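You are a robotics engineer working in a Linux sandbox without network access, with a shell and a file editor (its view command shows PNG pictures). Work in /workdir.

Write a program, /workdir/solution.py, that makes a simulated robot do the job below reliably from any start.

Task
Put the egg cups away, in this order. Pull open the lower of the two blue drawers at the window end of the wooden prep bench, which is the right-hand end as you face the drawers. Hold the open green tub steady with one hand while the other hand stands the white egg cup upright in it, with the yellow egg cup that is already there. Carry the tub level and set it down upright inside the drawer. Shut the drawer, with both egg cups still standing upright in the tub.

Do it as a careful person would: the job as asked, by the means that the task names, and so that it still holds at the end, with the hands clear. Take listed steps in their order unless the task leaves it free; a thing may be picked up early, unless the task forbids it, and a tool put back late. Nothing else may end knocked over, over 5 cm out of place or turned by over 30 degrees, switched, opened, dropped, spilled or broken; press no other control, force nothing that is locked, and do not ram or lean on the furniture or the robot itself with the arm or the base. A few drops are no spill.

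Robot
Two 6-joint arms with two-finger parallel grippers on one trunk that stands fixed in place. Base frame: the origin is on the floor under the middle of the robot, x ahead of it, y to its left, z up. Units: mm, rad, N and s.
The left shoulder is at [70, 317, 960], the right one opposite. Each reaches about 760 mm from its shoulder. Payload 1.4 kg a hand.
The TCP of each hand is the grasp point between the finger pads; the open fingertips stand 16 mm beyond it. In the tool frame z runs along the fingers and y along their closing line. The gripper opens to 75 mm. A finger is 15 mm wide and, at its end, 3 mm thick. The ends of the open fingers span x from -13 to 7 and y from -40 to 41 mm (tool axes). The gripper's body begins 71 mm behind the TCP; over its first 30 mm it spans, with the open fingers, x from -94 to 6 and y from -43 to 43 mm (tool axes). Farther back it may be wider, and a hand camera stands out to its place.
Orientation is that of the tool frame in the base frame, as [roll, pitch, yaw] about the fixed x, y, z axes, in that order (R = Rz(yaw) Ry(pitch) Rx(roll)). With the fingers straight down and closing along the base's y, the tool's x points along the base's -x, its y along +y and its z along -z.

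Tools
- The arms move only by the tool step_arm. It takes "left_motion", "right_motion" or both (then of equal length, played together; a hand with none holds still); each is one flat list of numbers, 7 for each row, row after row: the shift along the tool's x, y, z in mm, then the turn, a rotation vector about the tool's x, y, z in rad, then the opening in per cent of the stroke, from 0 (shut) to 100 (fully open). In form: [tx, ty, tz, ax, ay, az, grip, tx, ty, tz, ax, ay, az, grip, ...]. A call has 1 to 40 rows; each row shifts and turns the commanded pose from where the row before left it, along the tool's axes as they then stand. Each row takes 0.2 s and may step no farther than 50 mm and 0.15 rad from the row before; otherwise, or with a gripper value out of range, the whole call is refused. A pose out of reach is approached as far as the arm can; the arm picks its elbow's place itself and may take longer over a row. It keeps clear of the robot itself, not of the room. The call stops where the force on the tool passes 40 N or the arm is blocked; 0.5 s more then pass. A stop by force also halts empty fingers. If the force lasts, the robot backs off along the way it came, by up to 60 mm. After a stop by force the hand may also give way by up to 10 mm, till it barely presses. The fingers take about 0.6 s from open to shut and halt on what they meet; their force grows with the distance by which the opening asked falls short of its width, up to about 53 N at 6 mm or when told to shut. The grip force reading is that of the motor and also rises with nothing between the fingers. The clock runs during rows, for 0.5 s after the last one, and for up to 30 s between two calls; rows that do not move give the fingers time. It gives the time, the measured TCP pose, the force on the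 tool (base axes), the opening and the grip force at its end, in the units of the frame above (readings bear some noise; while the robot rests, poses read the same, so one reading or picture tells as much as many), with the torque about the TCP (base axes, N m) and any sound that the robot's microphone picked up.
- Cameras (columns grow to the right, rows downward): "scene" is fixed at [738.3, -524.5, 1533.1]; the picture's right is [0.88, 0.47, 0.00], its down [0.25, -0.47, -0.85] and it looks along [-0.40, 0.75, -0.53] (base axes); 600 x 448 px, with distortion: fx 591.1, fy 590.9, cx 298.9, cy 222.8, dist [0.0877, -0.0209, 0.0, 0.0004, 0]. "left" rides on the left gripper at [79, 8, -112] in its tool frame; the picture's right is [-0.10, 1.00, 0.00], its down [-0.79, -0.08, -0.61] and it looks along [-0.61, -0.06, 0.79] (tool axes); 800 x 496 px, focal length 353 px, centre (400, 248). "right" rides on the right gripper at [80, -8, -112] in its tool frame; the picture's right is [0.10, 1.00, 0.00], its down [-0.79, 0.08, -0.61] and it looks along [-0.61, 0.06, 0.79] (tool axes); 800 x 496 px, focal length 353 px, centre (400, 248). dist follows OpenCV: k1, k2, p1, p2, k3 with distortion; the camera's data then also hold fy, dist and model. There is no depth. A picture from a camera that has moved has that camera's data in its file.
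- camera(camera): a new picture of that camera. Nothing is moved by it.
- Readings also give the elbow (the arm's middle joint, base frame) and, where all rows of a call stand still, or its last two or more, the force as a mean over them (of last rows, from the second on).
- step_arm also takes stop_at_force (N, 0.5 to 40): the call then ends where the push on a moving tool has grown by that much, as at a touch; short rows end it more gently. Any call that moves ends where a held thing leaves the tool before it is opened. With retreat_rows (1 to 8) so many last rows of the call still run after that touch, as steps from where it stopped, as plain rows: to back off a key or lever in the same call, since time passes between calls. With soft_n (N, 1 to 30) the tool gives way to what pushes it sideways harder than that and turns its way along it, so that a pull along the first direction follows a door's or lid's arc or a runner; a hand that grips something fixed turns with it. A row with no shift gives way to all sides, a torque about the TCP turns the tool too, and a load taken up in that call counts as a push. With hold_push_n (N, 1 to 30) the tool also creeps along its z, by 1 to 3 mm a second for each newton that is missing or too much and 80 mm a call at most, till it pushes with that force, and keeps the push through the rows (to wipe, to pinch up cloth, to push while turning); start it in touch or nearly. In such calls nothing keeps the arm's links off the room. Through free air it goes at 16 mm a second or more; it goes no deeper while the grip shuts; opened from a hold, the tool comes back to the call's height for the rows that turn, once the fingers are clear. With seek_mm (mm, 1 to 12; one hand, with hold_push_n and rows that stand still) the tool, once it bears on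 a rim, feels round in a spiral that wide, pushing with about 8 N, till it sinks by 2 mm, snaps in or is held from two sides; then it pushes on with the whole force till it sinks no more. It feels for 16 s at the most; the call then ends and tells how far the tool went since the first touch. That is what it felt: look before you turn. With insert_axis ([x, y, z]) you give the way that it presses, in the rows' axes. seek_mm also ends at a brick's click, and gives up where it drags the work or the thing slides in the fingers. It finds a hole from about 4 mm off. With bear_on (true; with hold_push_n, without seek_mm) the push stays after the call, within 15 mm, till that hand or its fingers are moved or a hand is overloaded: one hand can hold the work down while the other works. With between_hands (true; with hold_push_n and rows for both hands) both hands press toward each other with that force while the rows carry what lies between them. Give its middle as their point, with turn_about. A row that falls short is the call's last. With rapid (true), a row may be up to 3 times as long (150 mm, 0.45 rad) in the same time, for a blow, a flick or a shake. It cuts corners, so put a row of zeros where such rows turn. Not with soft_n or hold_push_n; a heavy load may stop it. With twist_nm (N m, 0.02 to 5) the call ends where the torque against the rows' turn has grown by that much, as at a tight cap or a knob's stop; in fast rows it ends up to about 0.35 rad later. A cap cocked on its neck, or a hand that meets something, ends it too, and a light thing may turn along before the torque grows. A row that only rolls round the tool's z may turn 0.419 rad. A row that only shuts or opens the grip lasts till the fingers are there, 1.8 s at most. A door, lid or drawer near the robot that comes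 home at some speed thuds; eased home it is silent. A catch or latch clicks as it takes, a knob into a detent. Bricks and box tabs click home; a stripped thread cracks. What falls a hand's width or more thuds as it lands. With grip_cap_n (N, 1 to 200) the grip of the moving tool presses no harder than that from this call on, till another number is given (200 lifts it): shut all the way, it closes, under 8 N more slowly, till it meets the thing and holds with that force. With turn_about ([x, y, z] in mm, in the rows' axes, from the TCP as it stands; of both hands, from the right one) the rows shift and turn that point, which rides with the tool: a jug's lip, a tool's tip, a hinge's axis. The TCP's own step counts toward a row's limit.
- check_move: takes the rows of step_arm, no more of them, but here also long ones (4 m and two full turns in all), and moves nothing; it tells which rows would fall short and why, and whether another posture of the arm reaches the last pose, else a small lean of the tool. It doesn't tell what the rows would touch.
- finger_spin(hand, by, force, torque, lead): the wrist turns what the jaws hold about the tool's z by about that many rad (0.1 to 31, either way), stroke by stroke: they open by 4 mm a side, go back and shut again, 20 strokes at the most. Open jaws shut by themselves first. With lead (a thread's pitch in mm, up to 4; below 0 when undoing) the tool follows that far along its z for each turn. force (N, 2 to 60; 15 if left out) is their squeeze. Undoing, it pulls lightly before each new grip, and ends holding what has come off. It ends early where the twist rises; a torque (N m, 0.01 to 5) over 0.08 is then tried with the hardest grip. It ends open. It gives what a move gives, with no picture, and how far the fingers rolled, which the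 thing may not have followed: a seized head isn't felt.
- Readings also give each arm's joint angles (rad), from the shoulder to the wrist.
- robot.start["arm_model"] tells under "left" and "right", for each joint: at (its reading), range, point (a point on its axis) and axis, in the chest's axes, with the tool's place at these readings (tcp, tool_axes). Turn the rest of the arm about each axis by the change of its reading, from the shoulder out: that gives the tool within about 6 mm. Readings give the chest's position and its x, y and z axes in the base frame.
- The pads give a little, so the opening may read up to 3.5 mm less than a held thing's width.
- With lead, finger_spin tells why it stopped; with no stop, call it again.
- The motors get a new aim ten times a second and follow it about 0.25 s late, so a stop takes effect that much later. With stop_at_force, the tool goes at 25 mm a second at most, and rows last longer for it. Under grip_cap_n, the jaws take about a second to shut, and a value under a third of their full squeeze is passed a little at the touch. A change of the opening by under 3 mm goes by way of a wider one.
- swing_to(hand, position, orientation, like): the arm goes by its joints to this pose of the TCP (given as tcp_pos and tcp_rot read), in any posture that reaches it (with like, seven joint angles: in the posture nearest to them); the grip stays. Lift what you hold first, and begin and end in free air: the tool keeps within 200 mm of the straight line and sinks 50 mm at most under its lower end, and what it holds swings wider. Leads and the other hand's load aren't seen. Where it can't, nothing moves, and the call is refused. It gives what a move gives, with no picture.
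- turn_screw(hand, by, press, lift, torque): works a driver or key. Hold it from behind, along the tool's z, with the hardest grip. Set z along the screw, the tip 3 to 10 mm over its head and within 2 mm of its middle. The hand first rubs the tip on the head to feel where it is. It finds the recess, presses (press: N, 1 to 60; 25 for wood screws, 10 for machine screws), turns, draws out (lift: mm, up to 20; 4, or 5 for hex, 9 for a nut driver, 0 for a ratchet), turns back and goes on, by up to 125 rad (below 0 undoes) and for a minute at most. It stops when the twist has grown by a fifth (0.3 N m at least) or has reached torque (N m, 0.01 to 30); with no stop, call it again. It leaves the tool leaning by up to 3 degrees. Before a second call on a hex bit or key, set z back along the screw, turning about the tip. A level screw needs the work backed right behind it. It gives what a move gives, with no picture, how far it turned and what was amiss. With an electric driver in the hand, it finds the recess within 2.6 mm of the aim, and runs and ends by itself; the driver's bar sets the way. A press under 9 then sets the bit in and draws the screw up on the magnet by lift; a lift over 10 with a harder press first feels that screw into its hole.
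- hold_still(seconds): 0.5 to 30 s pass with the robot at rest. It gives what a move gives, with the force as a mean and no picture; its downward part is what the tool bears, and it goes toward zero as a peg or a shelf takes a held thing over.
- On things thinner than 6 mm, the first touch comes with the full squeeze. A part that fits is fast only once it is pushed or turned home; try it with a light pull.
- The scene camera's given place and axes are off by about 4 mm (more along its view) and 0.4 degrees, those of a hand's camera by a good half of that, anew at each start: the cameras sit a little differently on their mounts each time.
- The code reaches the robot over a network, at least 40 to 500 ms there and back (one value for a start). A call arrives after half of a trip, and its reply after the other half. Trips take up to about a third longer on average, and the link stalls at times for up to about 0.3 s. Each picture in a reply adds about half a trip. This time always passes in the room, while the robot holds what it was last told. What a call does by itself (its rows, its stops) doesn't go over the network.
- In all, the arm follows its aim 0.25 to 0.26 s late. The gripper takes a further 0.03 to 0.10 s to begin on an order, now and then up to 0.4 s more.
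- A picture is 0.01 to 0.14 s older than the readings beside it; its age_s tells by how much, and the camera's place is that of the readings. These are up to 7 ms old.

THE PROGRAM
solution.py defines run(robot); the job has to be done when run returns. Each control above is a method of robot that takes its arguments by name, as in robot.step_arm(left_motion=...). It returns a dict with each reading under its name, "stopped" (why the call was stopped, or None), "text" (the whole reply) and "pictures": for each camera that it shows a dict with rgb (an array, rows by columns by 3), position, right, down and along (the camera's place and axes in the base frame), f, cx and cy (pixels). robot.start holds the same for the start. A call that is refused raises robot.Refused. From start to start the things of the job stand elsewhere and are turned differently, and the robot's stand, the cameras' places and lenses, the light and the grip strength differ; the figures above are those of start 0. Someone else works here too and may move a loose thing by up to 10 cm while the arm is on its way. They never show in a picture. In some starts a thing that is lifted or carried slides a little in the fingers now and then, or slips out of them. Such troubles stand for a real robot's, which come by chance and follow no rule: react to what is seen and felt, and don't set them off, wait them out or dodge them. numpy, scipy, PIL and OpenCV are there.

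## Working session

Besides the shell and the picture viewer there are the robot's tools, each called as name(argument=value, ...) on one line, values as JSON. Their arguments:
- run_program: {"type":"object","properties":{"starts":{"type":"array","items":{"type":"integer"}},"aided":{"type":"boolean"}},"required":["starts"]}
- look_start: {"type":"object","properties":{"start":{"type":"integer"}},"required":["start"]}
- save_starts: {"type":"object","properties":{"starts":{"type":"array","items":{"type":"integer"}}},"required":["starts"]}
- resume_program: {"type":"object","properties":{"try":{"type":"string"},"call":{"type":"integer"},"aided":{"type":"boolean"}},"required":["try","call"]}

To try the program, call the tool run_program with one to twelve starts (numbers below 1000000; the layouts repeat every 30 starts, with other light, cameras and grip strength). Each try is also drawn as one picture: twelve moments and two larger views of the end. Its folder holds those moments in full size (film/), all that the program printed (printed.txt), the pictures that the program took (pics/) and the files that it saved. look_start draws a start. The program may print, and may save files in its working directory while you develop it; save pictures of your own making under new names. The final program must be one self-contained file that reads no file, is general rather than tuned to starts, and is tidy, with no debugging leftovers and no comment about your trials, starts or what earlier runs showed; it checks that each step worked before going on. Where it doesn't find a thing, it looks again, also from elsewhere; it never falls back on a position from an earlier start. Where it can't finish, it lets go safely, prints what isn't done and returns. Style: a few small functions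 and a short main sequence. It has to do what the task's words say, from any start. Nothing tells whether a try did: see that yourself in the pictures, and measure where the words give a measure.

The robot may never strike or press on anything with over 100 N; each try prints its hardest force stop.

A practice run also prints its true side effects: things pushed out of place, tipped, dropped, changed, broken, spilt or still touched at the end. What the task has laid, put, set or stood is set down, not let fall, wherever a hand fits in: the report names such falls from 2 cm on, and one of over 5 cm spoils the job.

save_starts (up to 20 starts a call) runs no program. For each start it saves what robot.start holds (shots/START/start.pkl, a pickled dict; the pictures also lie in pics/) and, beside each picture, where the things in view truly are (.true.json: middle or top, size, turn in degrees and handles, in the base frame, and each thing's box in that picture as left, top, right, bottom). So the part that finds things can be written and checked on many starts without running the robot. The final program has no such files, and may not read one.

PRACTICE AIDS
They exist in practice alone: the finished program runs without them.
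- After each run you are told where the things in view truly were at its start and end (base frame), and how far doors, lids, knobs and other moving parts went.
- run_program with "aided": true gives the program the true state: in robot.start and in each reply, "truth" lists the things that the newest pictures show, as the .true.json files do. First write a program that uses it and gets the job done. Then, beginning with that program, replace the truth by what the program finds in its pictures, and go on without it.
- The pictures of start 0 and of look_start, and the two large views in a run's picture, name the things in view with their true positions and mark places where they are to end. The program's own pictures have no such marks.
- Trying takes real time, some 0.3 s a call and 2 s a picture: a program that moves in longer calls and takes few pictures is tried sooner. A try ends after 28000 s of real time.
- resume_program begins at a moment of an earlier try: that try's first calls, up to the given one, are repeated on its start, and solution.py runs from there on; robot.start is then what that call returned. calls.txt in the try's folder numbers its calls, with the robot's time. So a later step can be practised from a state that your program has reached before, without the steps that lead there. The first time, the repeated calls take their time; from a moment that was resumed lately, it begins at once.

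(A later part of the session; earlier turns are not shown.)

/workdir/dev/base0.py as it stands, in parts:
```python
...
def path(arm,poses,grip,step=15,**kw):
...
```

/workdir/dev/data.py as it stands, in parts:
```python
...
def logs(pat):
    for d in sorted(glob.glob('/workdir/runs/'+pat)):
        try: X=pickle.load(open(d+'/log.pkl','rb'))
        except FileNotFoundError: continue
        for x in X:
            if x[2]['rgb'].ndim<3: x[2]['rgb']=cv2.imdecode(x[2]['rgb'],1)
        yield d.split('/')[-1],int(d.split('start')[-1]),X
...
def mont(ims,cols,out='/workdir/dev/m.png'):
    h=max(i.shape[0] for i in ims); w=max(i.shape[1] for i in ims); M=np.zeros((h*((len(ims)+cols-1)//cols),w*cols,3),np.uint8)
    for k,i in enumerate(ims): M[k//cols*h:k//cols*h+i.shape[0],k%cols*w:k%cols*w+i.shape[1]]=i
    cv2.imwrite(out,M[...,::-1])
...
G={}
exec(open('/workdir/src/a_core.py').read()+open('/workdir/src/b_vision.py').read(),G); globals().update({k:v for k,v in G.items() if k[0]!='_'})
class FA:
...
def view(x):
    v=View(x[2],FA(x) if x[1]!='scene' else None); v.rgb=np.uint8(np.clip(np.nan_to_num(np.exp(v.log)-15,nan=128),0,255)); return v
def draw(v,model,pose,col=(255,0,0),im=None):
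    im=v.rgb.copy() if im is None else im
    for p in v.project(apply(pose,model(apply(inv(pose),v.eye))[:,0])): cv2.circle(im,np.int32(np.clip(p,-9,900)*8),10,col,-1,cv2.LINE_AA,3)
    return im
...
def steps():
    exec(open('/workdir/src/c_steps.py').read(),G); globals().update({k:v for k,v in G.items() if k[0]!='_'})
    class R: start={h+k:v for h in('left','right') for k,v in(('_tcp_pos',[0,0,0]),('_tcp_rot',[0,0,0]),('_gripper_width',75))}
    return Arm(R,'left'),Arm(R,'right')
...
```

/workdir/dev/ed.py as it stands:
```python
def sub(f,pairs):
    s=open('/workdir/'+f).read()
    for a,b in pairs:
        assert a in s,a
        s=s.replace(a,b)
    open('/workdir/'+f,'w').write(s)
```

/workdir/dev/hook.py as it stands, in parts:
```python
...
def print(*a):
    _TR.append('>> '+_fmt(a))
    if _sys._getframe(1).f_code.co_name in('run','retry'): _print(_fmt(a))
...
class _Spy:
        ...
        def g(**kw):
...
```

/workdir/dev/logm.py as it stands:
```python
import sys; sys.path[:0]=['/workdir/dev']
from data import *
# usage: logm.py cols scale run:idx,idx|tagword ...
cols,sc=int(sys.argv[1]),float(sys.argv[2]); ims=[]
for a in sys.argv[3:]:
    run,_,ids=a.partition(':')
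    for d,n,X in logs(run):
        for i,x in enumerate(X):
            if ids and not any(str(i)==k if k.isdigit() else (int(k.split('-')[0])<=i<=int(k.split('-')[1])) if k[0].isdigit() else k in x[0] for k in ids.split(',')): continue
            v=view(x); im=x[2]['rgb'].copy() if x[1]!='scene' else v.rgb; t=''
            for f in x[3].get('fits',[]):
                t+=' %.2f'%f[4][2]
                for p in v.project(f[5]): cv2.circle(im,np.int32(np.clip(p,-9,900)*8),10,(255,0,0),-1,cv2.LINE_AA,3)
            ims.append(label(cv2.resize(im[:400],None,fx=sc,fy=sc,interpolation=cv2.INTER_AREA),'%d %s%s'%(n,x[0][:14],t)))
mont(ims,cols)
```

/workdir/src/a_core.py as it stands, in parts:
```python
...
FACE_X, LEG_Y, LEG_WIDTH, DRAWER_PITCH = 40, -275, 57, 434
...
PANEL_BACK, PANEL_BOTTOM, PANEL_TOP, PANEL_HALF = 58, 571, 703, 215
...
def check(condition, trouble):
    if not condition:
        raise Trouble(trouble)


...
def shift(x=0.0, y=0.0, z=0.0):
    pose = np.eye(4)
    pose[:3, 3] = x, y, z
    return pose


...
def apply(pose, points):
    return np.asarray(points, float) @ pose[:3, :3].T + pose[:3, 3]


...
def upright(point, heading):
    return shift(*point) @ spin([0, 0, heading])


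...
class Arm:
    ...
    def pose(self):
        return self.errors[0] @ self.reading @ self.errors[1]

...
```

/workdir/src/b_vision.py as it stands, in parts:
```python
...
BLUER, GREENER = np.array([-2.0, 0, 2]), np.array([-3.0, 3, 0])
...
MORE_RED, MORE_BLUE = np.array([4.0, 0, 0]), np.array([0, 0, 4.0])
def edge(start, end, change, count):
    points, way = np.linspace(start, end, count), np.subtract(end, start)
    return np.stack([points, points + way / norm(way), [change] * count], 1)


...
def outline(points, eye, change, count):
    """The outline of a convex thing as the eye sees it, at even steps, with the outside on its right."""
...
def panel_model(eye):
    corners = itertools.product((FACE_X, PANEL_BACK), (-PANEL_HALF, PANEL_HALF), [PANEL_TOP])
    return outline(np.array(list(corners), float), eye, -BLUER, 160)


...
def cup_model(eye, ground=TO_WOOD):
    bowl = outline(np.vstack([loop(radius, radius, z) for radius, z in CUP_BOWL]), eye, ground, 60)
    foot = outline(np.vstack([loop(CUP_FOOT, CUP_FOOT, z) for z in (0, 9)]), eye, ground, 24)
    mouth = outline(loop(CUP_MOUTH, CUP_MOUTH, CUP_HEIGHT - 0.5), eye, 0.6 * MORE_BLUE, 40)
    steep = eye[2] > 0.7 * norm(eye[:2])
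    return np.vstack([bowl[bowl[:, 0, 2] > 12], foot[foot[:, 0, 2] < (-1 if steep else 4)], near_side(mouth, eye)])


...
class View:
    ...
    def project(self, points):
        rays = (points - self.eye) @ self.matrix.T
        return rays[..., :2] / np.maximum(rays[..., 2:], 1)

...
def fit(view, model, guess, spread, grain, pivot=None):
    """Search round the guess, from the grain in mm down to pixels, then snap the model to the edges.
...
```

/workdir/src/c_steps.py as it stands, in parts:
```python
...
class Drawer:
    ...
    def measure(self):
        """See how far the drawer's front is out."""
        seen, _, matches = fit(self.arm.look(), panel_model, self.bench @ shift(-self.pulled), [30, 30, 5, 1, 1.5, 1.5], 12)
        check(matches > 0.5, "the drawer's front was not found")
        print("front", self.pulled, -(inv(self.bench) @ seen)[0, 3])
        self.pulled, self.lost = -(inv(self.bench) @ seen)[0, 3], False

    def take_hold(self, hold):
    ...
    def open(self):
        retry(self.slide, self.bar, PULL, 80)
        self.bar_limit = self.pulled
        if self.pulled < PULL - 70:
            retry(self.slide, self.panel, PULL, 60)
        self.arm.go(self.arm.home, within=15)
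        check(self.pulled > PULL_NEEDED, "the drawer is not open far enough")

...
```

View /workdir/dev/m.png

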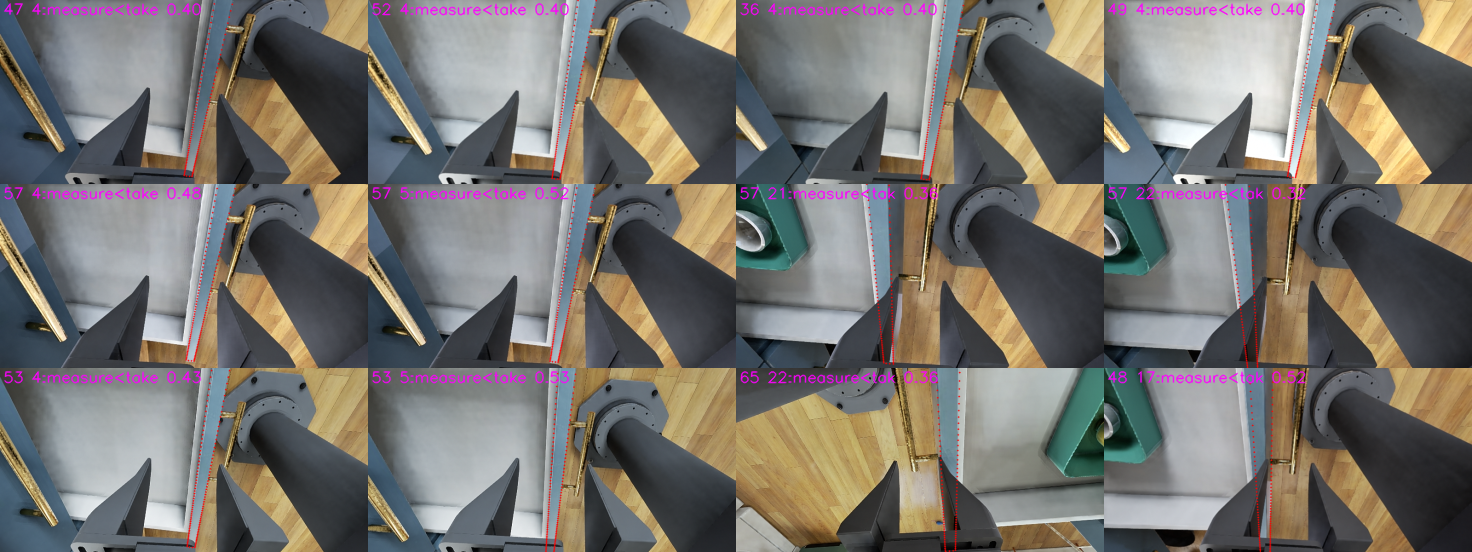

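```bash
cd /workdir && cat > dev/z24.py <<'E'
import sys; sys.path[:0]=['/workdir/dev']
from data import *
import data
for d,n,X in logs('01[45]*'):
    k=0
    for i,x in enumerate(X):
        if 'measure' not in x[0]: continue
        if i and 'measure' in X[i-1][0] and not (n==57 and i>18): continue
        v=view(x); g=x[3]['fits'][0][1]; o=[]
        for w in (60,62,64,66):
            G['PANEL_BACK']=w
            r=fit(v,panel_model,g,[30,30,5,1,1.5,1.5],12); dd=(inv(g)@r[0])[:3,3]; o.append('%.2f x%+.0f/%+.0f z%+.0f'%(r[2],(inv(g)@r[1])[0,3],(inv(g)@r[0]@[50,-45,703,1])[0]-50,(inv(g)@r[0]@[50,-45,703,1])[2]-703))
        print(n,i,*o,sep=' | ')
E
python dev/z24.py
```

```text
26 | 21 | 0.57 x+12/+13 z+2 | 0.34 x+11/+12 z+1 | 0.27 x+9/+10 z+1 | 0.52 x+4/+7 z+4
36 | 4 | 0.40 x+2/+4 z+1 | 0.41 x+2/+3 z+1 | 0.41 x+2/+3 z+1 | 0.42 x+2/+3 z+1
47 | 4 | 0.52 x+1/+0 z+2 | 0.43 x-0/-0 z+0 | 0.44 x-0/-0 z+0 | 0.45 x-0/-0 z+0
48 | 17 | 0.66 x-8/-6 z+10 | 0.70 x-7/-5 z-1 | 0.75 x-5/-5 z-8 | 0.52 x-7/-6 z-0
49 | 4 | 0.40 x+0/+0 z+0 | 0.40 x+0/+0 z+0 | 0.39 x+0/+0 z+0 | 0.40 x+0/+0 z+0
52 | 4 | 0.40 x+2/+3 z+1 | 0.41 x+2/+3 z+1 | 0.41 x+2/+3 z+1 | 0.41 x+2/+3 z+1
53 | 4 | 0.44 x+1/+3 z+1 | 0.43 x+1/+3 z+1 | 0.43 x+1/+3 z+1 | 0.42 x+1/+3 z+1
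53 | 24 | 0.43 x+3/+5 z+2 | 0.43 x+3/+5 z+2 | 0.43 x+3/+5 z+2 | 0.43 x+3/+5 z+2
57 | 4 | 0.36 x-2/-1 z+0 | 0.37 x-2/-1 z+0 | 0.37 x-2/-1 z+0 | 0.35 x-2/-1 z+0
57 | 19 | 0.42 x-4/-3 z-3 | 0.39 x-0/-0 z+0 | 0.38 x-0/-0 z+0 | 0.38 x-0/-0 z+0
57 | 20 | 0.54 x-16/-16 z-0 | 0.55 x-16/-16 z-0 | 0.54 x-16/-16 z-0 | 0.54 x-16/-16 z-0
57 | 21 | 0.46 x+1/+1 z-0 | 0.48 x+1/+1 z-0 | 0.45 x+1/+1 z-0 | 0.45 x+1/+1 z-0
57 | 22 | 0.16 x+11/+12 z-0 | 0.25 x+0/+0 z-0 | 0.23 x+0/+0 z-0 | 0.21 x+0/+0 z-0
57 | 23 | 0.11 x+14/+14 z+0 | 0.23 x-0/+0 z-0 | 0.23 x-0/+0 z-0 | 0.23 x-0/+0 z-0
57 | 24 | 0.21 x+11/+12 z-0 | 0.23 x+1/+1 z-0 | 0.25 x+1/+1 z-0 | 0.25 x+1/+1 z-0
65 | 4 | 0.60 x-2/-1 z-2 | 0.58 x-2/-1 z-2 | 0.50 x-2/-1 z-0 | 0.51 x-2/-1 z-0
65 | 21 | 0.56 x+1/+2 z-0 | 0.55 x+0/+2 z-3 | 0.47 x+1/+2 z-0 | 0.46 x+1/+2 z-0
```

```bash
cd /workdir && cat > dev/z25.py <<'E'
import sys; sys.path[:0]=['/workdir/dev']
from data import *
ims=[]
for run,i in(('015_start49',4),('015_start57',21),('015_start57',20)):
  for d,n,X in logs(run):
    x=X[i]; v=view(x); g=x[3]['fits'][0][1]; r=x[3]['fits'][0][4]
    print(apply(inv(g),v.eye))
    ims.append(draw(v,panel_model,r[0])[:,170:650])
    c=v.project(apply(r[0],[50,-20,703])); print([tuple(int(t) for t in v.rgb[int(c[1]),int(c[0])+k]) for k in range(-40,41,8)])
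mont(ims,3)
E
python dev/z25.py
```

```text
[  73.8 -126.   902.2]
[(186, 186, 180), (242, 242, 241), (226, 227, 221), (148, 157, 156), (122, 153, 168), (129, 163, 177), (134, 170, 182), (137, 135, 126), (190, 149, 96), (179, 137, 92), (162, 125, 86)]
[ 27.  -78.5 859. ]
[(158, 162, 164), (153, 156, 157), (206, 208, 211), (126, 152, 169), (125, 154, 172), (125, 154, 169), (125, 154, 173), (123, 155, 170), (67, 77, 86), (72, 78, 83), (72, 75, 78)]
[ 10.1 -77.6 856.3]
[(115, 142, 160), (117, 145, 161), (117, 146, 161), (118, 146, 163), (108, 131, 148), (70, 76, 80), (71, 74, 77), (69, 72, 74), (117, 100, 80), (140, 110, 77), (145, 115, 81)]
```

View /workdir/dev/m.png

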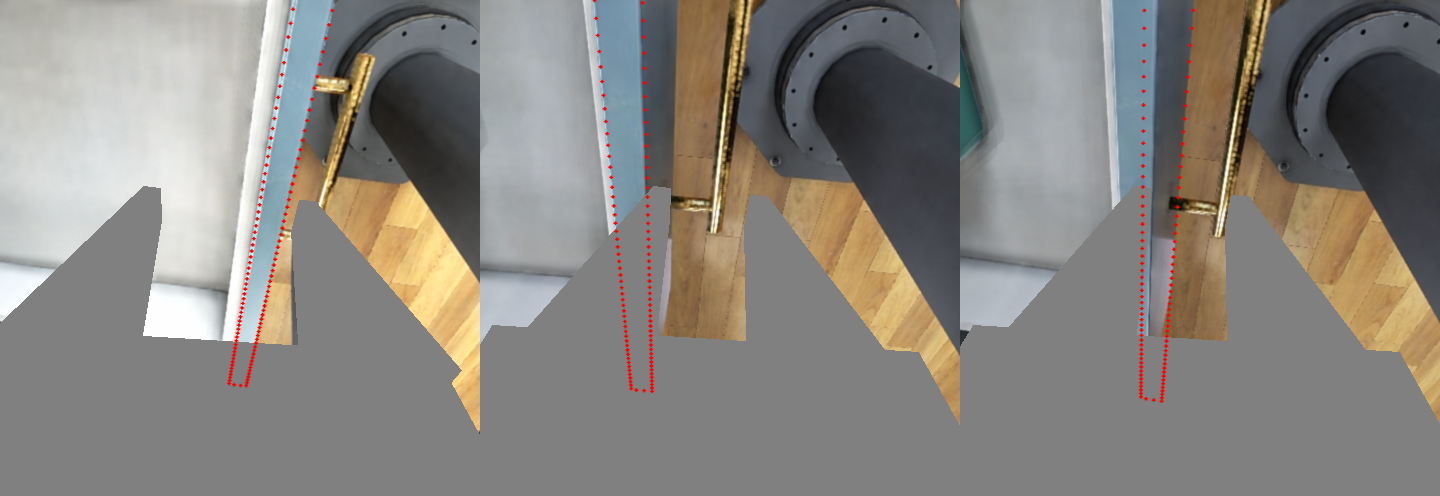

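```bash
cd /workdir && python - <<'E'
import sys; sys.path[:0]=['/workdir/dev']
from ed import sub
sub('src/b_vision.py',[
('''    corners = itertools.product((FACE_X, PANEL_BACK), (-PANEL_HALF, PANEL_HALF), [PANEL_TOP])
    return outline(np.array(list(corners), float), eye, -BLUER, 160)
''','''    return np.vstack([edge([x, -PANEL_HALF, PANEL_TOP], [x, PANEL_HALF, PANEL_TOP], change, 80)
                      for x, change in ((FACE_X, MORE_BLUE), (PANEL_BACK, MORE_RED))])
''')])
s=open('dev/z24.py').read()
s=s.replace("for w in (60,62,64,66):\n            G['PANEL_BACK']=w\n            r=fit(v,panel_model,g,","for w in (0,-30,30,60):\n            r=fit(v,panel_model,g@shift(w),")
open('dev/z24.py','w').write(s)
E
python dev/z24.py
```

```text
26 | 21 | 0.71 x+12/+15 z+3 | 0.73 x+12/+15 z+2 | 0.71 x+13/+15 z+3 | 0.73 x+14/+16 z+2
36 | 4 | 1.00 x-3/+1 z-14 | 1.00 x-4/+1 z-14 | 1.00 x-2/+1 z-14 | 0.99 x-0/+2 z-13
47 | 4 | 0.95 x-4/-2 z-7 | 0.96 x-5/-2 z-7 | 0.15 x+38/+40 z-0 | 0.16 x+38/+39 z+0
48 | 17 | 0.46 x-1/-1 z-3 | 0.50 x-1/-1 z-4 | 0.46 x-0/-1 z-3 | 0.45 x+0/-1 z-4
49 | 4 | 1.00 x-6/-2 z-13 | 1.00 x-7/-2 z-13 | 1.00 x-5/-2 z-13 | 0.99 x-4/-2 z-13
52 | 4 | 1.00 x-3/+1 z-12 | 0.99 x-4/+1 z-12 | 0.99 x-2/+1 z-12 | 1.00 x-1/+1 z-12
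53 | 4 | 0.88 x-2/+1 z-5 | 0.91 x-3/+1 z-6 | 0.10 x+40/+42 z-0 | 0.09 x+41/+41 z-0
53 | 24 | 0.87 x-1/+2 z-6 | 0.83 x-3/+2 z-7 | 0.86 x+0/+4 z-6 | 0.81 x+0/+2 z-6
57 | 4 | 1.00 x-7/-4 z-11 | 1.00 x-8/-4 z-11 | 1.00 x-6/-4 z-11 | 1.00 x-4/-3 z-10
57 | 19 | 1.00 x-6/-3 z-12 | 1.00 x-7/-3 z-12 | 1.00 x-6/-3 z-13 | 0.99 x-5/-3 z-13
57 | 20 | 0.86 x+2/-1 z-10 | 0.86 x+1/-1 z-10 | 0.86 x+2/-1 z-10 | 0.86 x+3/-1 z-10
57 | 21 | 0.62 x+19/+17 z-10 | 0.62 x+19/+17 z-10 | 0.62 x+20/+17 z-10 | 0.62 x+21/+17 z-10
57 | 22 | 0.64 x+19/+17 z-10 | 0.64 x+19/+17 z-10 | 0.64 x+20/+17 z-10 | 0.64 x+21/+17 z-10
57 | 23 | 0.68 x+20/+17 z-10 | 0.68 x+19/+17 z-10 | 0.68 x+20/+17 z-10 | 0.68 x+21/+17 z-10
57 | 24 | 0.64 x+19/+17 z-10 | 0.64 x+19/+17 z-10 | 0.64 x+20/+17 z-10 | 0.64 x+20/+17 z-10
65 | 4 | 0.90 x-0/-0 z+5 | 0.92 x-1/-0 z+4 | 0.93 x+0/-0 z+5 | 0.91 x+1/-0 z+5
65 | 21 | 0.93 x+1/+2 z+3 | 0.95 x+0/+2 z+2 | 0.93 x+2/+2 z+2 | 0.91 x+3/+2 z+3
```

```bash
cd /workdir && python - <<'E'
import sys; sys.path[:0]=['/workdir/dev']
from ed import sub
sub('src/c_steps.py',[
('''        check(matches > 0.5, "the drawer's front was not found")
        print("front", self.pulled, -(inv(self.bench) @ seen)[0, 3])
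        self.pulled, self.lost = -(inv(self.bench) @ seen)[0, 3], False
''','''        check(matches > 0.35, "the drawer's front was not found")
        print("front", self.pulled, FACE_X - apply(inv(self.bench) @ seen, [FACE_X, 0, PANEL_TOP])[0])
        self.pulled, self.lost = FACE_X - apply(inv(self.bench) @ seen, [FACE_X, 0, PANEL_TOP])[0], False
''')])
E
grep -n "" runs/015_start65/trace.txt | sed -n '/fetch_cup.*/,$p' | sed -n 10,42p | sed -e 's/  */ /g' -e 's/^[0-9]*://' | cut -c1-150; python dev/logm.py 3 0.55 '015_start65:15-18' '015_start48:12,13'
```

```text
 fit cup_model q 0.81 seen [432.1 538.5 876.7] head 0.0 lean 1.0 d [ 1.7 0. -3.3]
>> spare 142.67 50.00
 #63 147.4 l go<fetch_cup<stand_cup [449 556 914] lag [-4.4 2.9 2.9] w 74.7 
 #64 148.5 l go<fetch_cup<stand_cup [449 555 906] lag [-4.4 3.1 3.4] w 74.7 
 #65 151.3 l grip<take_up<fetch_cup [450 555 906] lag [-3.9 2.6 3.5] w 52.7 
 #66 159.2 l go<carry<stand_cup [447 46 909] lag [0.5 2.7 3.6] w 52.7 
 #67 [pic 17 left] egg[444, 40, 902] t0 y51.0 lau[457, 12, 838] t2 y127.0 egg[484, 1, 832] t2 y127.0
 fit tub_model q 0.82 seen [446.2 -6.8 805.6] head 39.7 lean 1.9 d [-3.6 -3.7 -3.4]
 #68 162.8 l go<carry<set_down [444 38 847] lag [1.4 1.7 3. ] w 52.7 
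 #69 164.8 l set_down<stand_cup<retry [443 40 841] lag [1.4 1.8 2.3] w 52.7 
 #70 166.8 l set_down<stand_cup<retry [444 39 839] lag [ 4.4 -0.1 7. ] w 52.7 
 #71 168.7 l set_down<stand_cup<retry [445 38 837] lag [ 6.7 -2.3 10.8] w 52.7 
 #72 170.6 l set_down<stand_cup<retry [445 37 837] lag [1.9 1. 2.9] w 52.7 
>> down [ 8. -0.5 1. ]
 #73 172.6 l grip<set_down<stand_cup [445 37 837] lag [1.9 0.9 2.9] w 61.4 
 #74 175.3 l set_down<stand_cup<retry [437 43 882] lag [-1. 2.9 -9.5] w 61.4 
 #75 177.5 l go<check_cups<stand_cup [401 51 949] lag [ 0.7 2.3 -7.6] w 61.4 
 #76 [pic 18 left] egg[444, 31, 830] t1 y51.0 lau[458, 9, 835] t1 y127.0 egg[484, -2, 830] t1 y127.0
 fit tub_model q 0.89 seen [452.4 -2. 809.5] head 39.3 lean 1.7 d [2.5 1.1 0.5]
 fit cup_in_tub_model q 0.80 seen [479.6 -10.8 814.6] head 39.3 lean 1.7 d [11.4 10.5 0.4]
 fit cup_in_tub_model q 0.91 seen [437.1 19.5 812.9] head 39.3 lean 1.7 d [ 10.7 -10.3 0.6]
>> cups [ 15.5 -24.1 4.6] 0.80 [ 1.8 26.2 4.2] 0.91
 #77 183.1 l go<stand_cup<retry [ 304 330 1034] lag [-1.7 0.4 -4.1] w 61.4 
 #78 189.0 r go<carry<stow_tub [466 176 672] lag [-5.2 -6.9 -6.2] w 2.1 
 #79 [pic 19 right] egg[397, 240, 660] t1 y56.0 lau[414, 220, 665] t1 y133.0 egg[441, 212, 660] t1 y132.0
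 fit tub_model q 0.98 seen [398.3 209.7 644.3] head 45.6 lean 0.6 d [-2.8 -1.4 3.4]
>> slid -3.39
 #80 192.2 r go<carry<set_down [477 189 659] lag [-4.7 -6.3 -5.8] w 2.1 
 #81 194.2 r set_down<stow_tub [477 189 654] lag [-4. -4.8 -4.9] w 2.1 
 #82 196.1 r set_down<stow_tub [476 189 652] lag [-2.7 -3.4 -0.7] w 2.1 
 #83 198.1 r set_down<stow_tub [475 187 644] lag [-3. -4.6 -3.2] w 2.1 
 #84 200.0 r set_down<stow_tub [473 186 638] lag [-3.3 -3.9 -3.2] w 2.1 
 #85 201.9 r set_down<stow_tub [473 186 634] lag [-2. -2.9 -1.1] w 2.1 
```

View /workdir/dev/m.png

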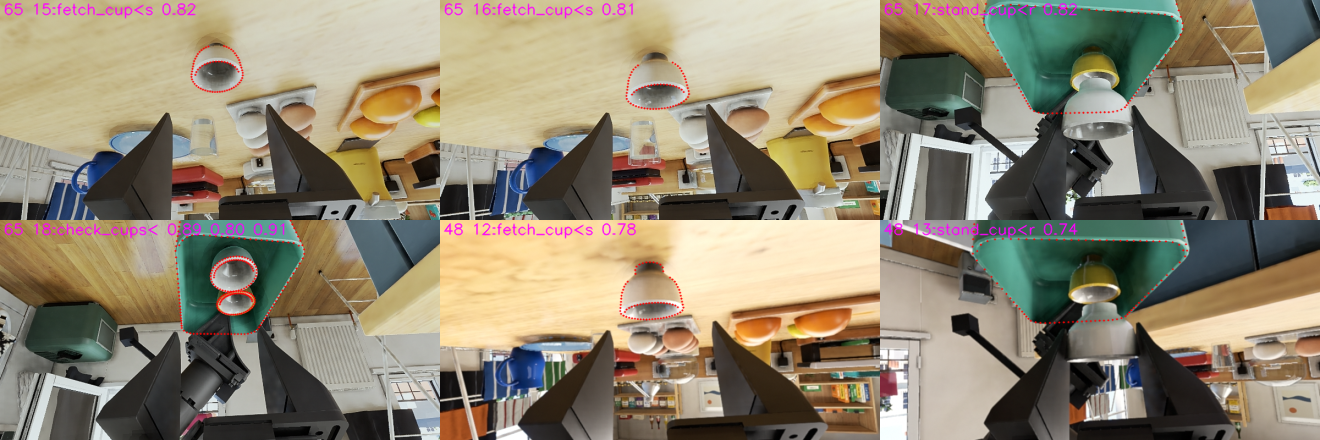

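```bash
cd /workdir && cat > dev/z26.py <<'E'
import sys; sys.path[:0]=['/workdir/dev']
from data import *
ims=[]
for d,n,X in logs(sys.argv[1]):
    for i,x in enumerate(X):
        if 'stand_cup' not in x[0].split('<')[0] or not 44<x[3]['last']['left_gripper_width']<56: continue
        a=FA(x); seen=x[3]['fits'][0][4][0]; T=x[3]['truth']
        t=[t for t in T if t['name']=='laundry pod tub'][0]; c=max([t for t in T if t['name']=='egg cup'],key=lambda t:t['centre'][2])
        tub=upright(np.array(t['centre'])-[0,0,27],t['yaw']-90); rel=apply(inv(tub),np.array(c['centre'])+[0,0,14])
        if rel[2]>130: continue
        v=view(x); g=upright(a.pose[:3,3]-[0,0,32],0); r=fit(v,lambda e:cup_model(e,-MORE_RED),g,[6,6,5,1,3,3],4,a.pose[:3,3])
        print(d[:3],n,'tcp in seen tub',(inv(seen)@a.pose)[:3,3],'true',rel,'tilt',t['tilt'],'cupfit %.2f'%r[2],apply(inv(seen)@r[0],[0,0,32]))
        ims.append(draw(v,cup_model,r[0],(0,0,255),draw(v,tub_model,seen))[:330,200:600])
mont(ims[-8:],4)
E
python dev/z26.py '01[345]*'
```

```text
013 11 tcp in seen tub [ 1.9 42.6 89.3] true [ 0.9 39.2 90. ] tilt 0 cupfit 0.75 [ 2.6 29.7 85. ]
013 11 tcp in seen tub [-0.5 40.1 43.6] true [-1.7 36.1 45. ] tilt 0 cupfit 0.52 [ 6.9 37.4 47.2]
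013 14 tcp in seen tub [-3.4 39.4 92.9] true [-4.6 35.8 94. ] tilt 1 cupfit 0.71 [-4.  27.4 89. ]
013 14 tcp in seen tub [ 0.7 42.  40.6] true [-1.9 37.4 42. ] tilt 1 cupfit 0.69 [ 3.3 40.1 50.7]
013 29 tcp in seen tub [ 3.1 41.6 94.4] true [ 0.4 42.8 95. ] tilt 2 cupfit 0.88 [ 3.6 47.9 96. ]
013 29 tcp in seen tub [-0.2 37.5 45.2] true [ 0.2 39.2 47. ] tilt 2 cupfit 0.40 [-0.  37.6 50.9]
013 43 tcp in seen tub [ -1.4  35.3 104.7] true [ -1.8  33.9 109. ] tilt 4 cupfit 0.94 [ -1.   30.7 102.5]
013 43 tcp in seen tub [-2.  36.  43.9] true [-2.7 38.8 49. ] tilt 4 cupfit 0.65 [-1.1 35.9 47.7]
013 5 tcp in seen tub [-0.9 33.8 99.7] true [ -0.9  26.9 100. ] tilt 4 cupfit 0.81 [ 0.9 25.2 93.9]
013 5 tcp in seen tub [-2.  35.4 42.1] true [-0.7 31.9 43. ] tilt 4 cupfit 0.62 [ 4.6 33.3 51.1]
013 9 tcp in seen tub [ 4.1 34.3 90.9] true [ 4.2 33.  86. ] tilt 1 cupfit 0.87 [ 3.9 40.7 89.3]
013 9 tcp in seen tub [ 2.8 38.9 46.2] true [ 3.1 37.9 43. ] tilt 1 cupfit 0.56 [10.1 37.3 52.2]
014 20 tcp in seen tub [ 4.6 37.4 92.1] true [ 4.1 35.3 92. ] tilt 1 cupfit 0.87 [ 4.4 46.9 95.9]
014 26 tcp in seen tub [ 2.5 39.7 90. ] true [ 3.9 35.1 89. ] tilt 3 cupfit 0.76 [ 4.2 34.2 83.4]
014 29 tcp in seen tub [ 1.8 43.8 89.9] true [ 1.7 43.8 88. ] tilt 1 cupfit 0.95 [ 2.8 36.7 84.4]
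014 4 tcp in seen tub [ 2.8 35.3 92.2] true [ 1.1 35.6 90. ] tilt 1 cupfit 0.76 [ 2.8 27.1 85.7]
015 48 tcp in seen tub [  6.7  40.6 105.6] true [  9.5  34.2 107. ] tilt 2 cupfit 0.73 [  4.5  41.7 111.1]
015 53 tcp in seen tub [  6.1  38.8 104.1] true [  7.7  38.2 102. ] tilt 3 cupfit 0.74 [  6.9  46.1 104. ]
015 57 tcp in seen tub [  3.6  38.8 105.2] true [  6.5  39.4 103. ] tilt 0 cupfit 0.81 [  5.9  46.2 106.3]
015 65 tcp in seen tub [  6.2  39.1 109.7] true [  6.5  30.2 105. ] tilt 2 cupfit 0.73 [  4.9  36.9 107.3]
```

View /workdir/dev/m.png

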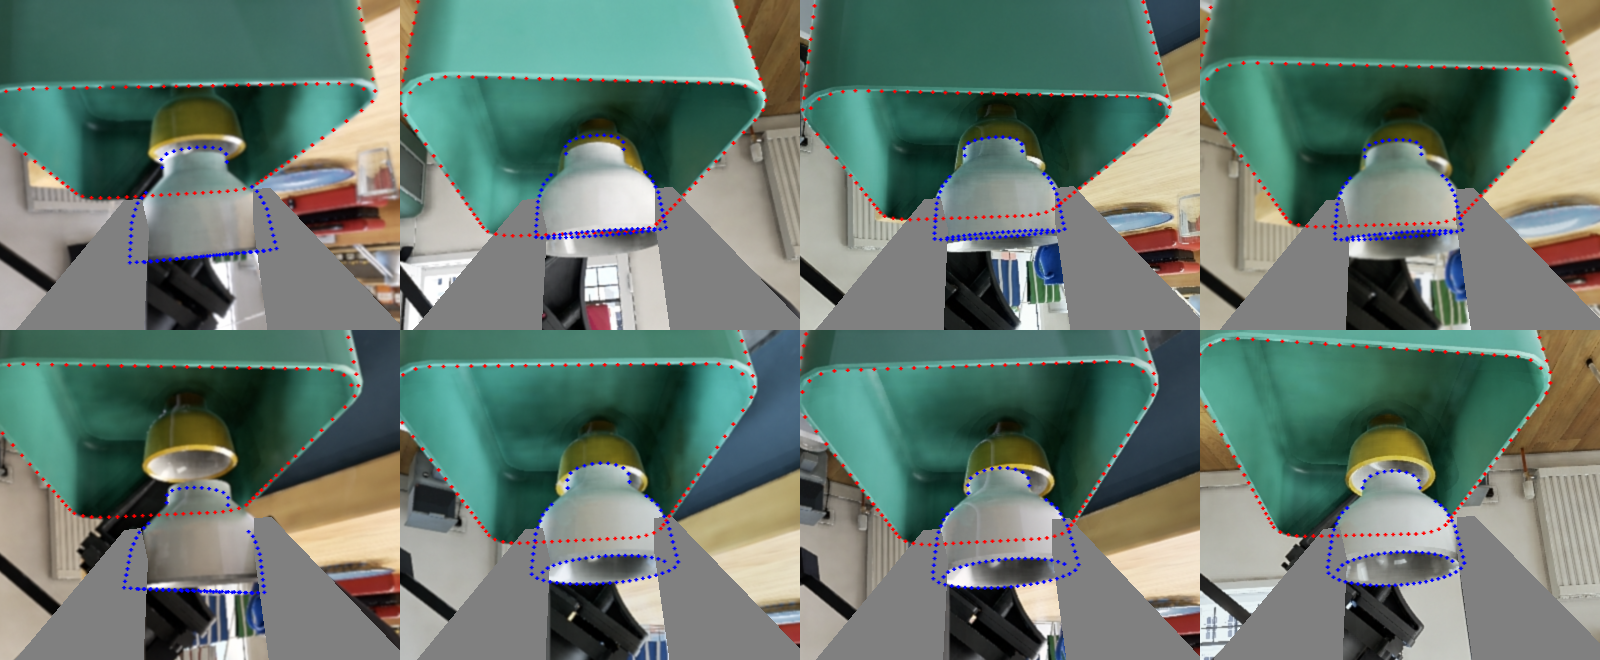

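```bash
cd /workdir && ls && wc src/*.py && cat src/a_core.py
```

```text
dev
pics
runs
shots
solution.py
src
start0
  218  1175  9166 src/a_core.py
  193  1386 10688 src/b_vision.py
  356  2072 16546 src/c_steps.py
  767  4633 36400 total
"""Put the egg cups away: open the drawer, fill the tub, stow the tub, shut the drawer.

Units are mm and degrees, poses are 4 x 4 matrices. The bench's frame lies on the floor under the
handle of the shut drawer, the tub's and a cup's under their middles; x points away from the robot.
"""
import itertools

import cv2
import numpy as np
from numpy.linalg import inv, norm
from scipy.spatial import ConvexHull
from scipy.spatial.transform import Rotation

BENCH_TOP, SLAB_UNDERSIDE, SLAB_FRONT, BENCH_END = 880, 841, 6, -299
FACE_X, LEG_Y, LEG_WIDTH, DRAWER_PITCH = 40, -275, 57, 434
LOWER_BAR, UPPER_BAR, BAR_HALF, BAR_RADIUS, POST_Y = 638, 772, 84, 6, 64
PANEL_BACK, PANEL_BOTTOM, PANEL_TOP, PANEL_HALF = 58, 571, 703, 215
BOX_FRONT, BOX_SIDE, BOX_FLOOR, BOX_TOP = 70, 194, 598, 680
TUB_HALF, TUB_CORNER, TUB_HEIGHT, TUB_FLOOR = np.array([58.0, 83.0]), 18, 55, 4
CUP_RADIUS, CUP_MOUTH, CUP_FOOT, CUP_HEIGHT = 26.3, 22.5, 11.8, 37
CUP_BOWL = (13, 8.5), (18.5, 12), (22, 16), (24.3, 22), (CUP_RADIUS, 36)
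FINGER = [[x, y, 18] for x in (-8, 8) for y in (-2, 5)] + [[x, y, -62] for x in (-40, 9) for y in (-2, 26)]
PALM = list(itertools.product((-60, 12), (-50, 50), (-60, -100)))
CAMERA = [79, 0, -112]
PLINTH = np.array([[-100, -430, 790], [150, 430, 852]])
SIDE = {"left": 1, "right": -1}
STROKE = 75.0


class Trouble(Exception):
    """A step of the job has not worked."""


def check(condition, trouble):
    if not condition:
        raise Trouble(trouble)


def retry(step, *args, freeing=()):
    """Take a step. Where it does not work, free the hands and take it anew, a few times."""
    for _ in range(4):
        try:
            return step(*args)
        except Trouble as trouble:
            print("Trying again:", trouble)
            for arm in freeing:
                free(arm)
    return step(*args)


# ---------------------------------------------------------------- poses

def shift(x=0.0, y=0.0, z=0.0):
    pose = np.eye(4)
    pose[:3, 3] = x, y, z
    return pose


def spin(vector):
    pose = np.eye(4)
    pose[:3, :3] = Rotation.from_rotvec(vector, degrees=True).as_matrix()
    return pose


def spin_between(start, end):
    """The rotation vector from one pose to another, in the axes of the first."""
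    return Rotation.from_matrix(start[:3, :3].T @ end[:3, :3]).as_rotvec(degrees=True)


def apply(pose, points):
    return np.asarray(points, float) @ pose[:3, :3].T + pose[:3, 3]


def distance(start, end):
    return norm((end - start)[:3, 3])


def upright(point, heading):
    return shift(*point) @ spin([0, 0, heading])


def heading_of(pose):
    return np.degrees(np.arctan2(pose[1, 0], pose[0, 0]))


def lean_of(pose):
    return np.degrees(np.arccos(np.clip(pose[2, 2], -1, 1)))


def tool(point, heading, pitch, roll=0.0):
    """A hand at the point, whose fingers point along the heading and slope down by the pitch."""
    return upright(point, heading) @ spin([0, pitch + 90, 0]) @ spin([0, 0, roll])


def blend(start, end, part):
    pose = start @ spin(part * spin_between(start, end))
    pose[:3, 3] += part * (end - start)[:3, 3]
    return pose


# ---------------------------------------------------------------- arms

def shoulder(hand):
    return np.array([60.0, 300.0 * SIDE[hand], 960.0])


def bearing(hand, point):
    x, y = (np.asarray(point) - shoulder(hand))[:2]
    return np.degrees(np.arctan2(y, x))


def slack(hand, pose):
    """About how many mm the arm has to spare at the pose: in reach, in its joints, to the plinth."""
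    wrist = apply(pose, [-44, 0, -166.3])
    plane = spin([0, 0, bearing(hand, wrist)])[:3, :3]
    across, _, along = (plane.T @ pose[:3, :3]).T
    slope = np.arctan2(along[0], along[2]) % (2 * np.pi)
    knuckle = wrist - 74 * plane @ [np.sin(slope), 0, np.cos(slope)]
    out, _, up = plane.T @ (knuckle - shoulder(hand)) - [20, 0, 0]
    span = np.hypot(out, up)
    bend = np.arccos(np.clip((span ** 2 - 264 ** 2 - 252 ** 2) / (2 * 264 * 252), -1, 1))
    lift = np.arctan2(out, up) - np.arctan2(252 * np.sin(bend), 264 + 252 * np.cos(bend))
    roll = np.arccos(np.clip(across @ [np.cos(slope), 0, -np.sin(slope)], -1, 1))
    spare = min(2.0 - lift, 2.75 - bend, 1.5 - abs(slope - lift - bend - 0.24),
                1.3 - abs(np.arcsin(np.clip(along[1], -1, 1))), 2.0 - roll)
    hull = np.vstack([apply(pose, [CAMERA] + [[-44, 0, -z] for z in (90, 130, 166)]), (wrist + knuckle) / 2, knuckle])
    gaps = norm(hull - np.clip(hull, *PLINTH), axis=1) - [36, 68, 68, 68, 64, 54]
    return min(516 - span, 200 * spare, gaps.min())


class Arm:
    """One arm. Its poses are the readings, corrected by what its camera has shown of known things."""

    def __init__(self, robot, hand):
        self.robot, self.hand, self.side = robot, hand, SIDE[hand]
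        self.home = tool([290, 320 * self.side, 1040], 7 - 8 * self.side, 70)
        self.errors, self.opening = (np.eye(4), np.eye(4)), STROKE
        self.load, self.rest = None, None  # a held thing's pose in the hand, and where it can be set down
        self.take(robot.start)
        self.command = self.reading

    def take(self, reply):
        self.reading = shift(*reply[self.hand + "_tcp_pos"])
        self.reading[:3, :3] = Rotation.from_euler("xyz", reply[self.hand + "_tcp_rot"]).as_matrix()
        self.width = reply[self.hand + "_gripper_width"]

    @property
    def pose(self):
        return self.errors[0] @ self.reading @ self.errors[1]

    def as_read(self, pose):
        return inv(self.errors[0]) @ pose @ inv(self.errors[1])

    def calibrate(self, seen, true):
        """Correct the arm's poses, given a thing's pose as its camera saw it and as it truly is."""
        pose = true @ inv(seen) @ self.pose
        self.errors = shift(*(pose - self.reading)[:3, 3]), spin(spin_between(self.reading, pose))

    def spare(self, *poses):
        return min(slack(self.hand, self.as_read(pose)) for pose in poses)

    def choose(self, options, poses_for=lambda pose: [pose], spare=18):
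        """The first option whose poses are well in reach, or else the one that comes nearest to it."""
        return max(options, key=lambda option: min(spare, self.spare(*poses_for(option))))

    def look(self):
        return View(self.robot.camera(camera=self.hand)["pictures"][self.hand], self)

    def drive(self, knots, speed, rest=1, **options):
        """Lead the command through the knots, starting and ending gently. Tells what ended the move."""
        knots = [self.command, *knots]
        lengths = [max(distance(a, b), 4.5 * norm(spin_between(a, b)), 1e-6) for a, b in zip(knots, knots[1:])]
        marks = np.cumsum([0] + lengths)
        count = int(np.ceil(marks[-1] / (0.2 * speed)))
        steps = np.array([1 / 3, 2 / 3] + [1] * (count - 1) + [2 / 3, 1 / 3] if count > 1 else [1])
        places = np.interp(np.cumsum(steps) / steps.sum() * marks[-1], marks, range(len(knots)))
        path = [blend(knots[int(p)], knots[min(int(p) + 1, len(lengths))], p % 1) for p in places] + [knots[-1]] * rest
        for first in range(0, len(path), 40):
            rows = []
            for pose in path[first:first + 40]:
                rows += [*(inv(self.command) @ pose)[:3, 3], *np.radians(spin_between(self.command, pose)),
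                         100 * self.opening / STROKE]
                self.command = pose
            reply = self.robot.step_arm(**{self.hand + "_motion": [float(x) for x in rows]}, **options)
            self.take(reply)
            if reply["stopped"] or "short" in reply["text"]:
                self.command = self.reading
                return "blocked" if reply["stopped"] else "short"
        return "done"

    def move(self, *goals, speed=150, **options):
        """Move through the goals, leading by as much as the soft joints give at the start."""
        sag, droop = shift(*(self.command - self.reading)[:3, 3]), spin(spin_between(self.reading, self.command))
        return self.drive([sag @ self.as_read(goal) @ droop for goal in goals], speed, **options)

    def go(self, *goals, speed=150, within=4.0):
        """Move freely through the goals, then make up for what is missed of the last. Tells whether it is there."""
        for _ in range(4):
            if self.move(*goals, speed=speed) == "blocked":
                return False
            goals = goals[-1:]
            if max(distance(goals[0], self.pose), 2 * norm(spin_between(self.pose, goals[0]))) < within:
                break
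        return distance(goals[0], self.pose) < 2 * within + 2

    def press(self, *goals, speed, until=None):
        """Move through the goals against a resistance, then take the strain off where the hand has got to."""
        sag = shift(*(self.command - self.reading)[:3, 3])
        self.move(*goals, speed=speed)
        if until is not None:
            self.move(until, speed=25, stop_at_force=14)
        self.drive([sag @ self.reading], speed)

    def grip(self, opening, force=200):
        """Set the jaws' opening; 0 squeezes with the force. Tells the width at which they halt."""
        self.opening = opening
        self.drive([self.command], 100, rest=3, grip_cap_n=force)
        return self.width
```

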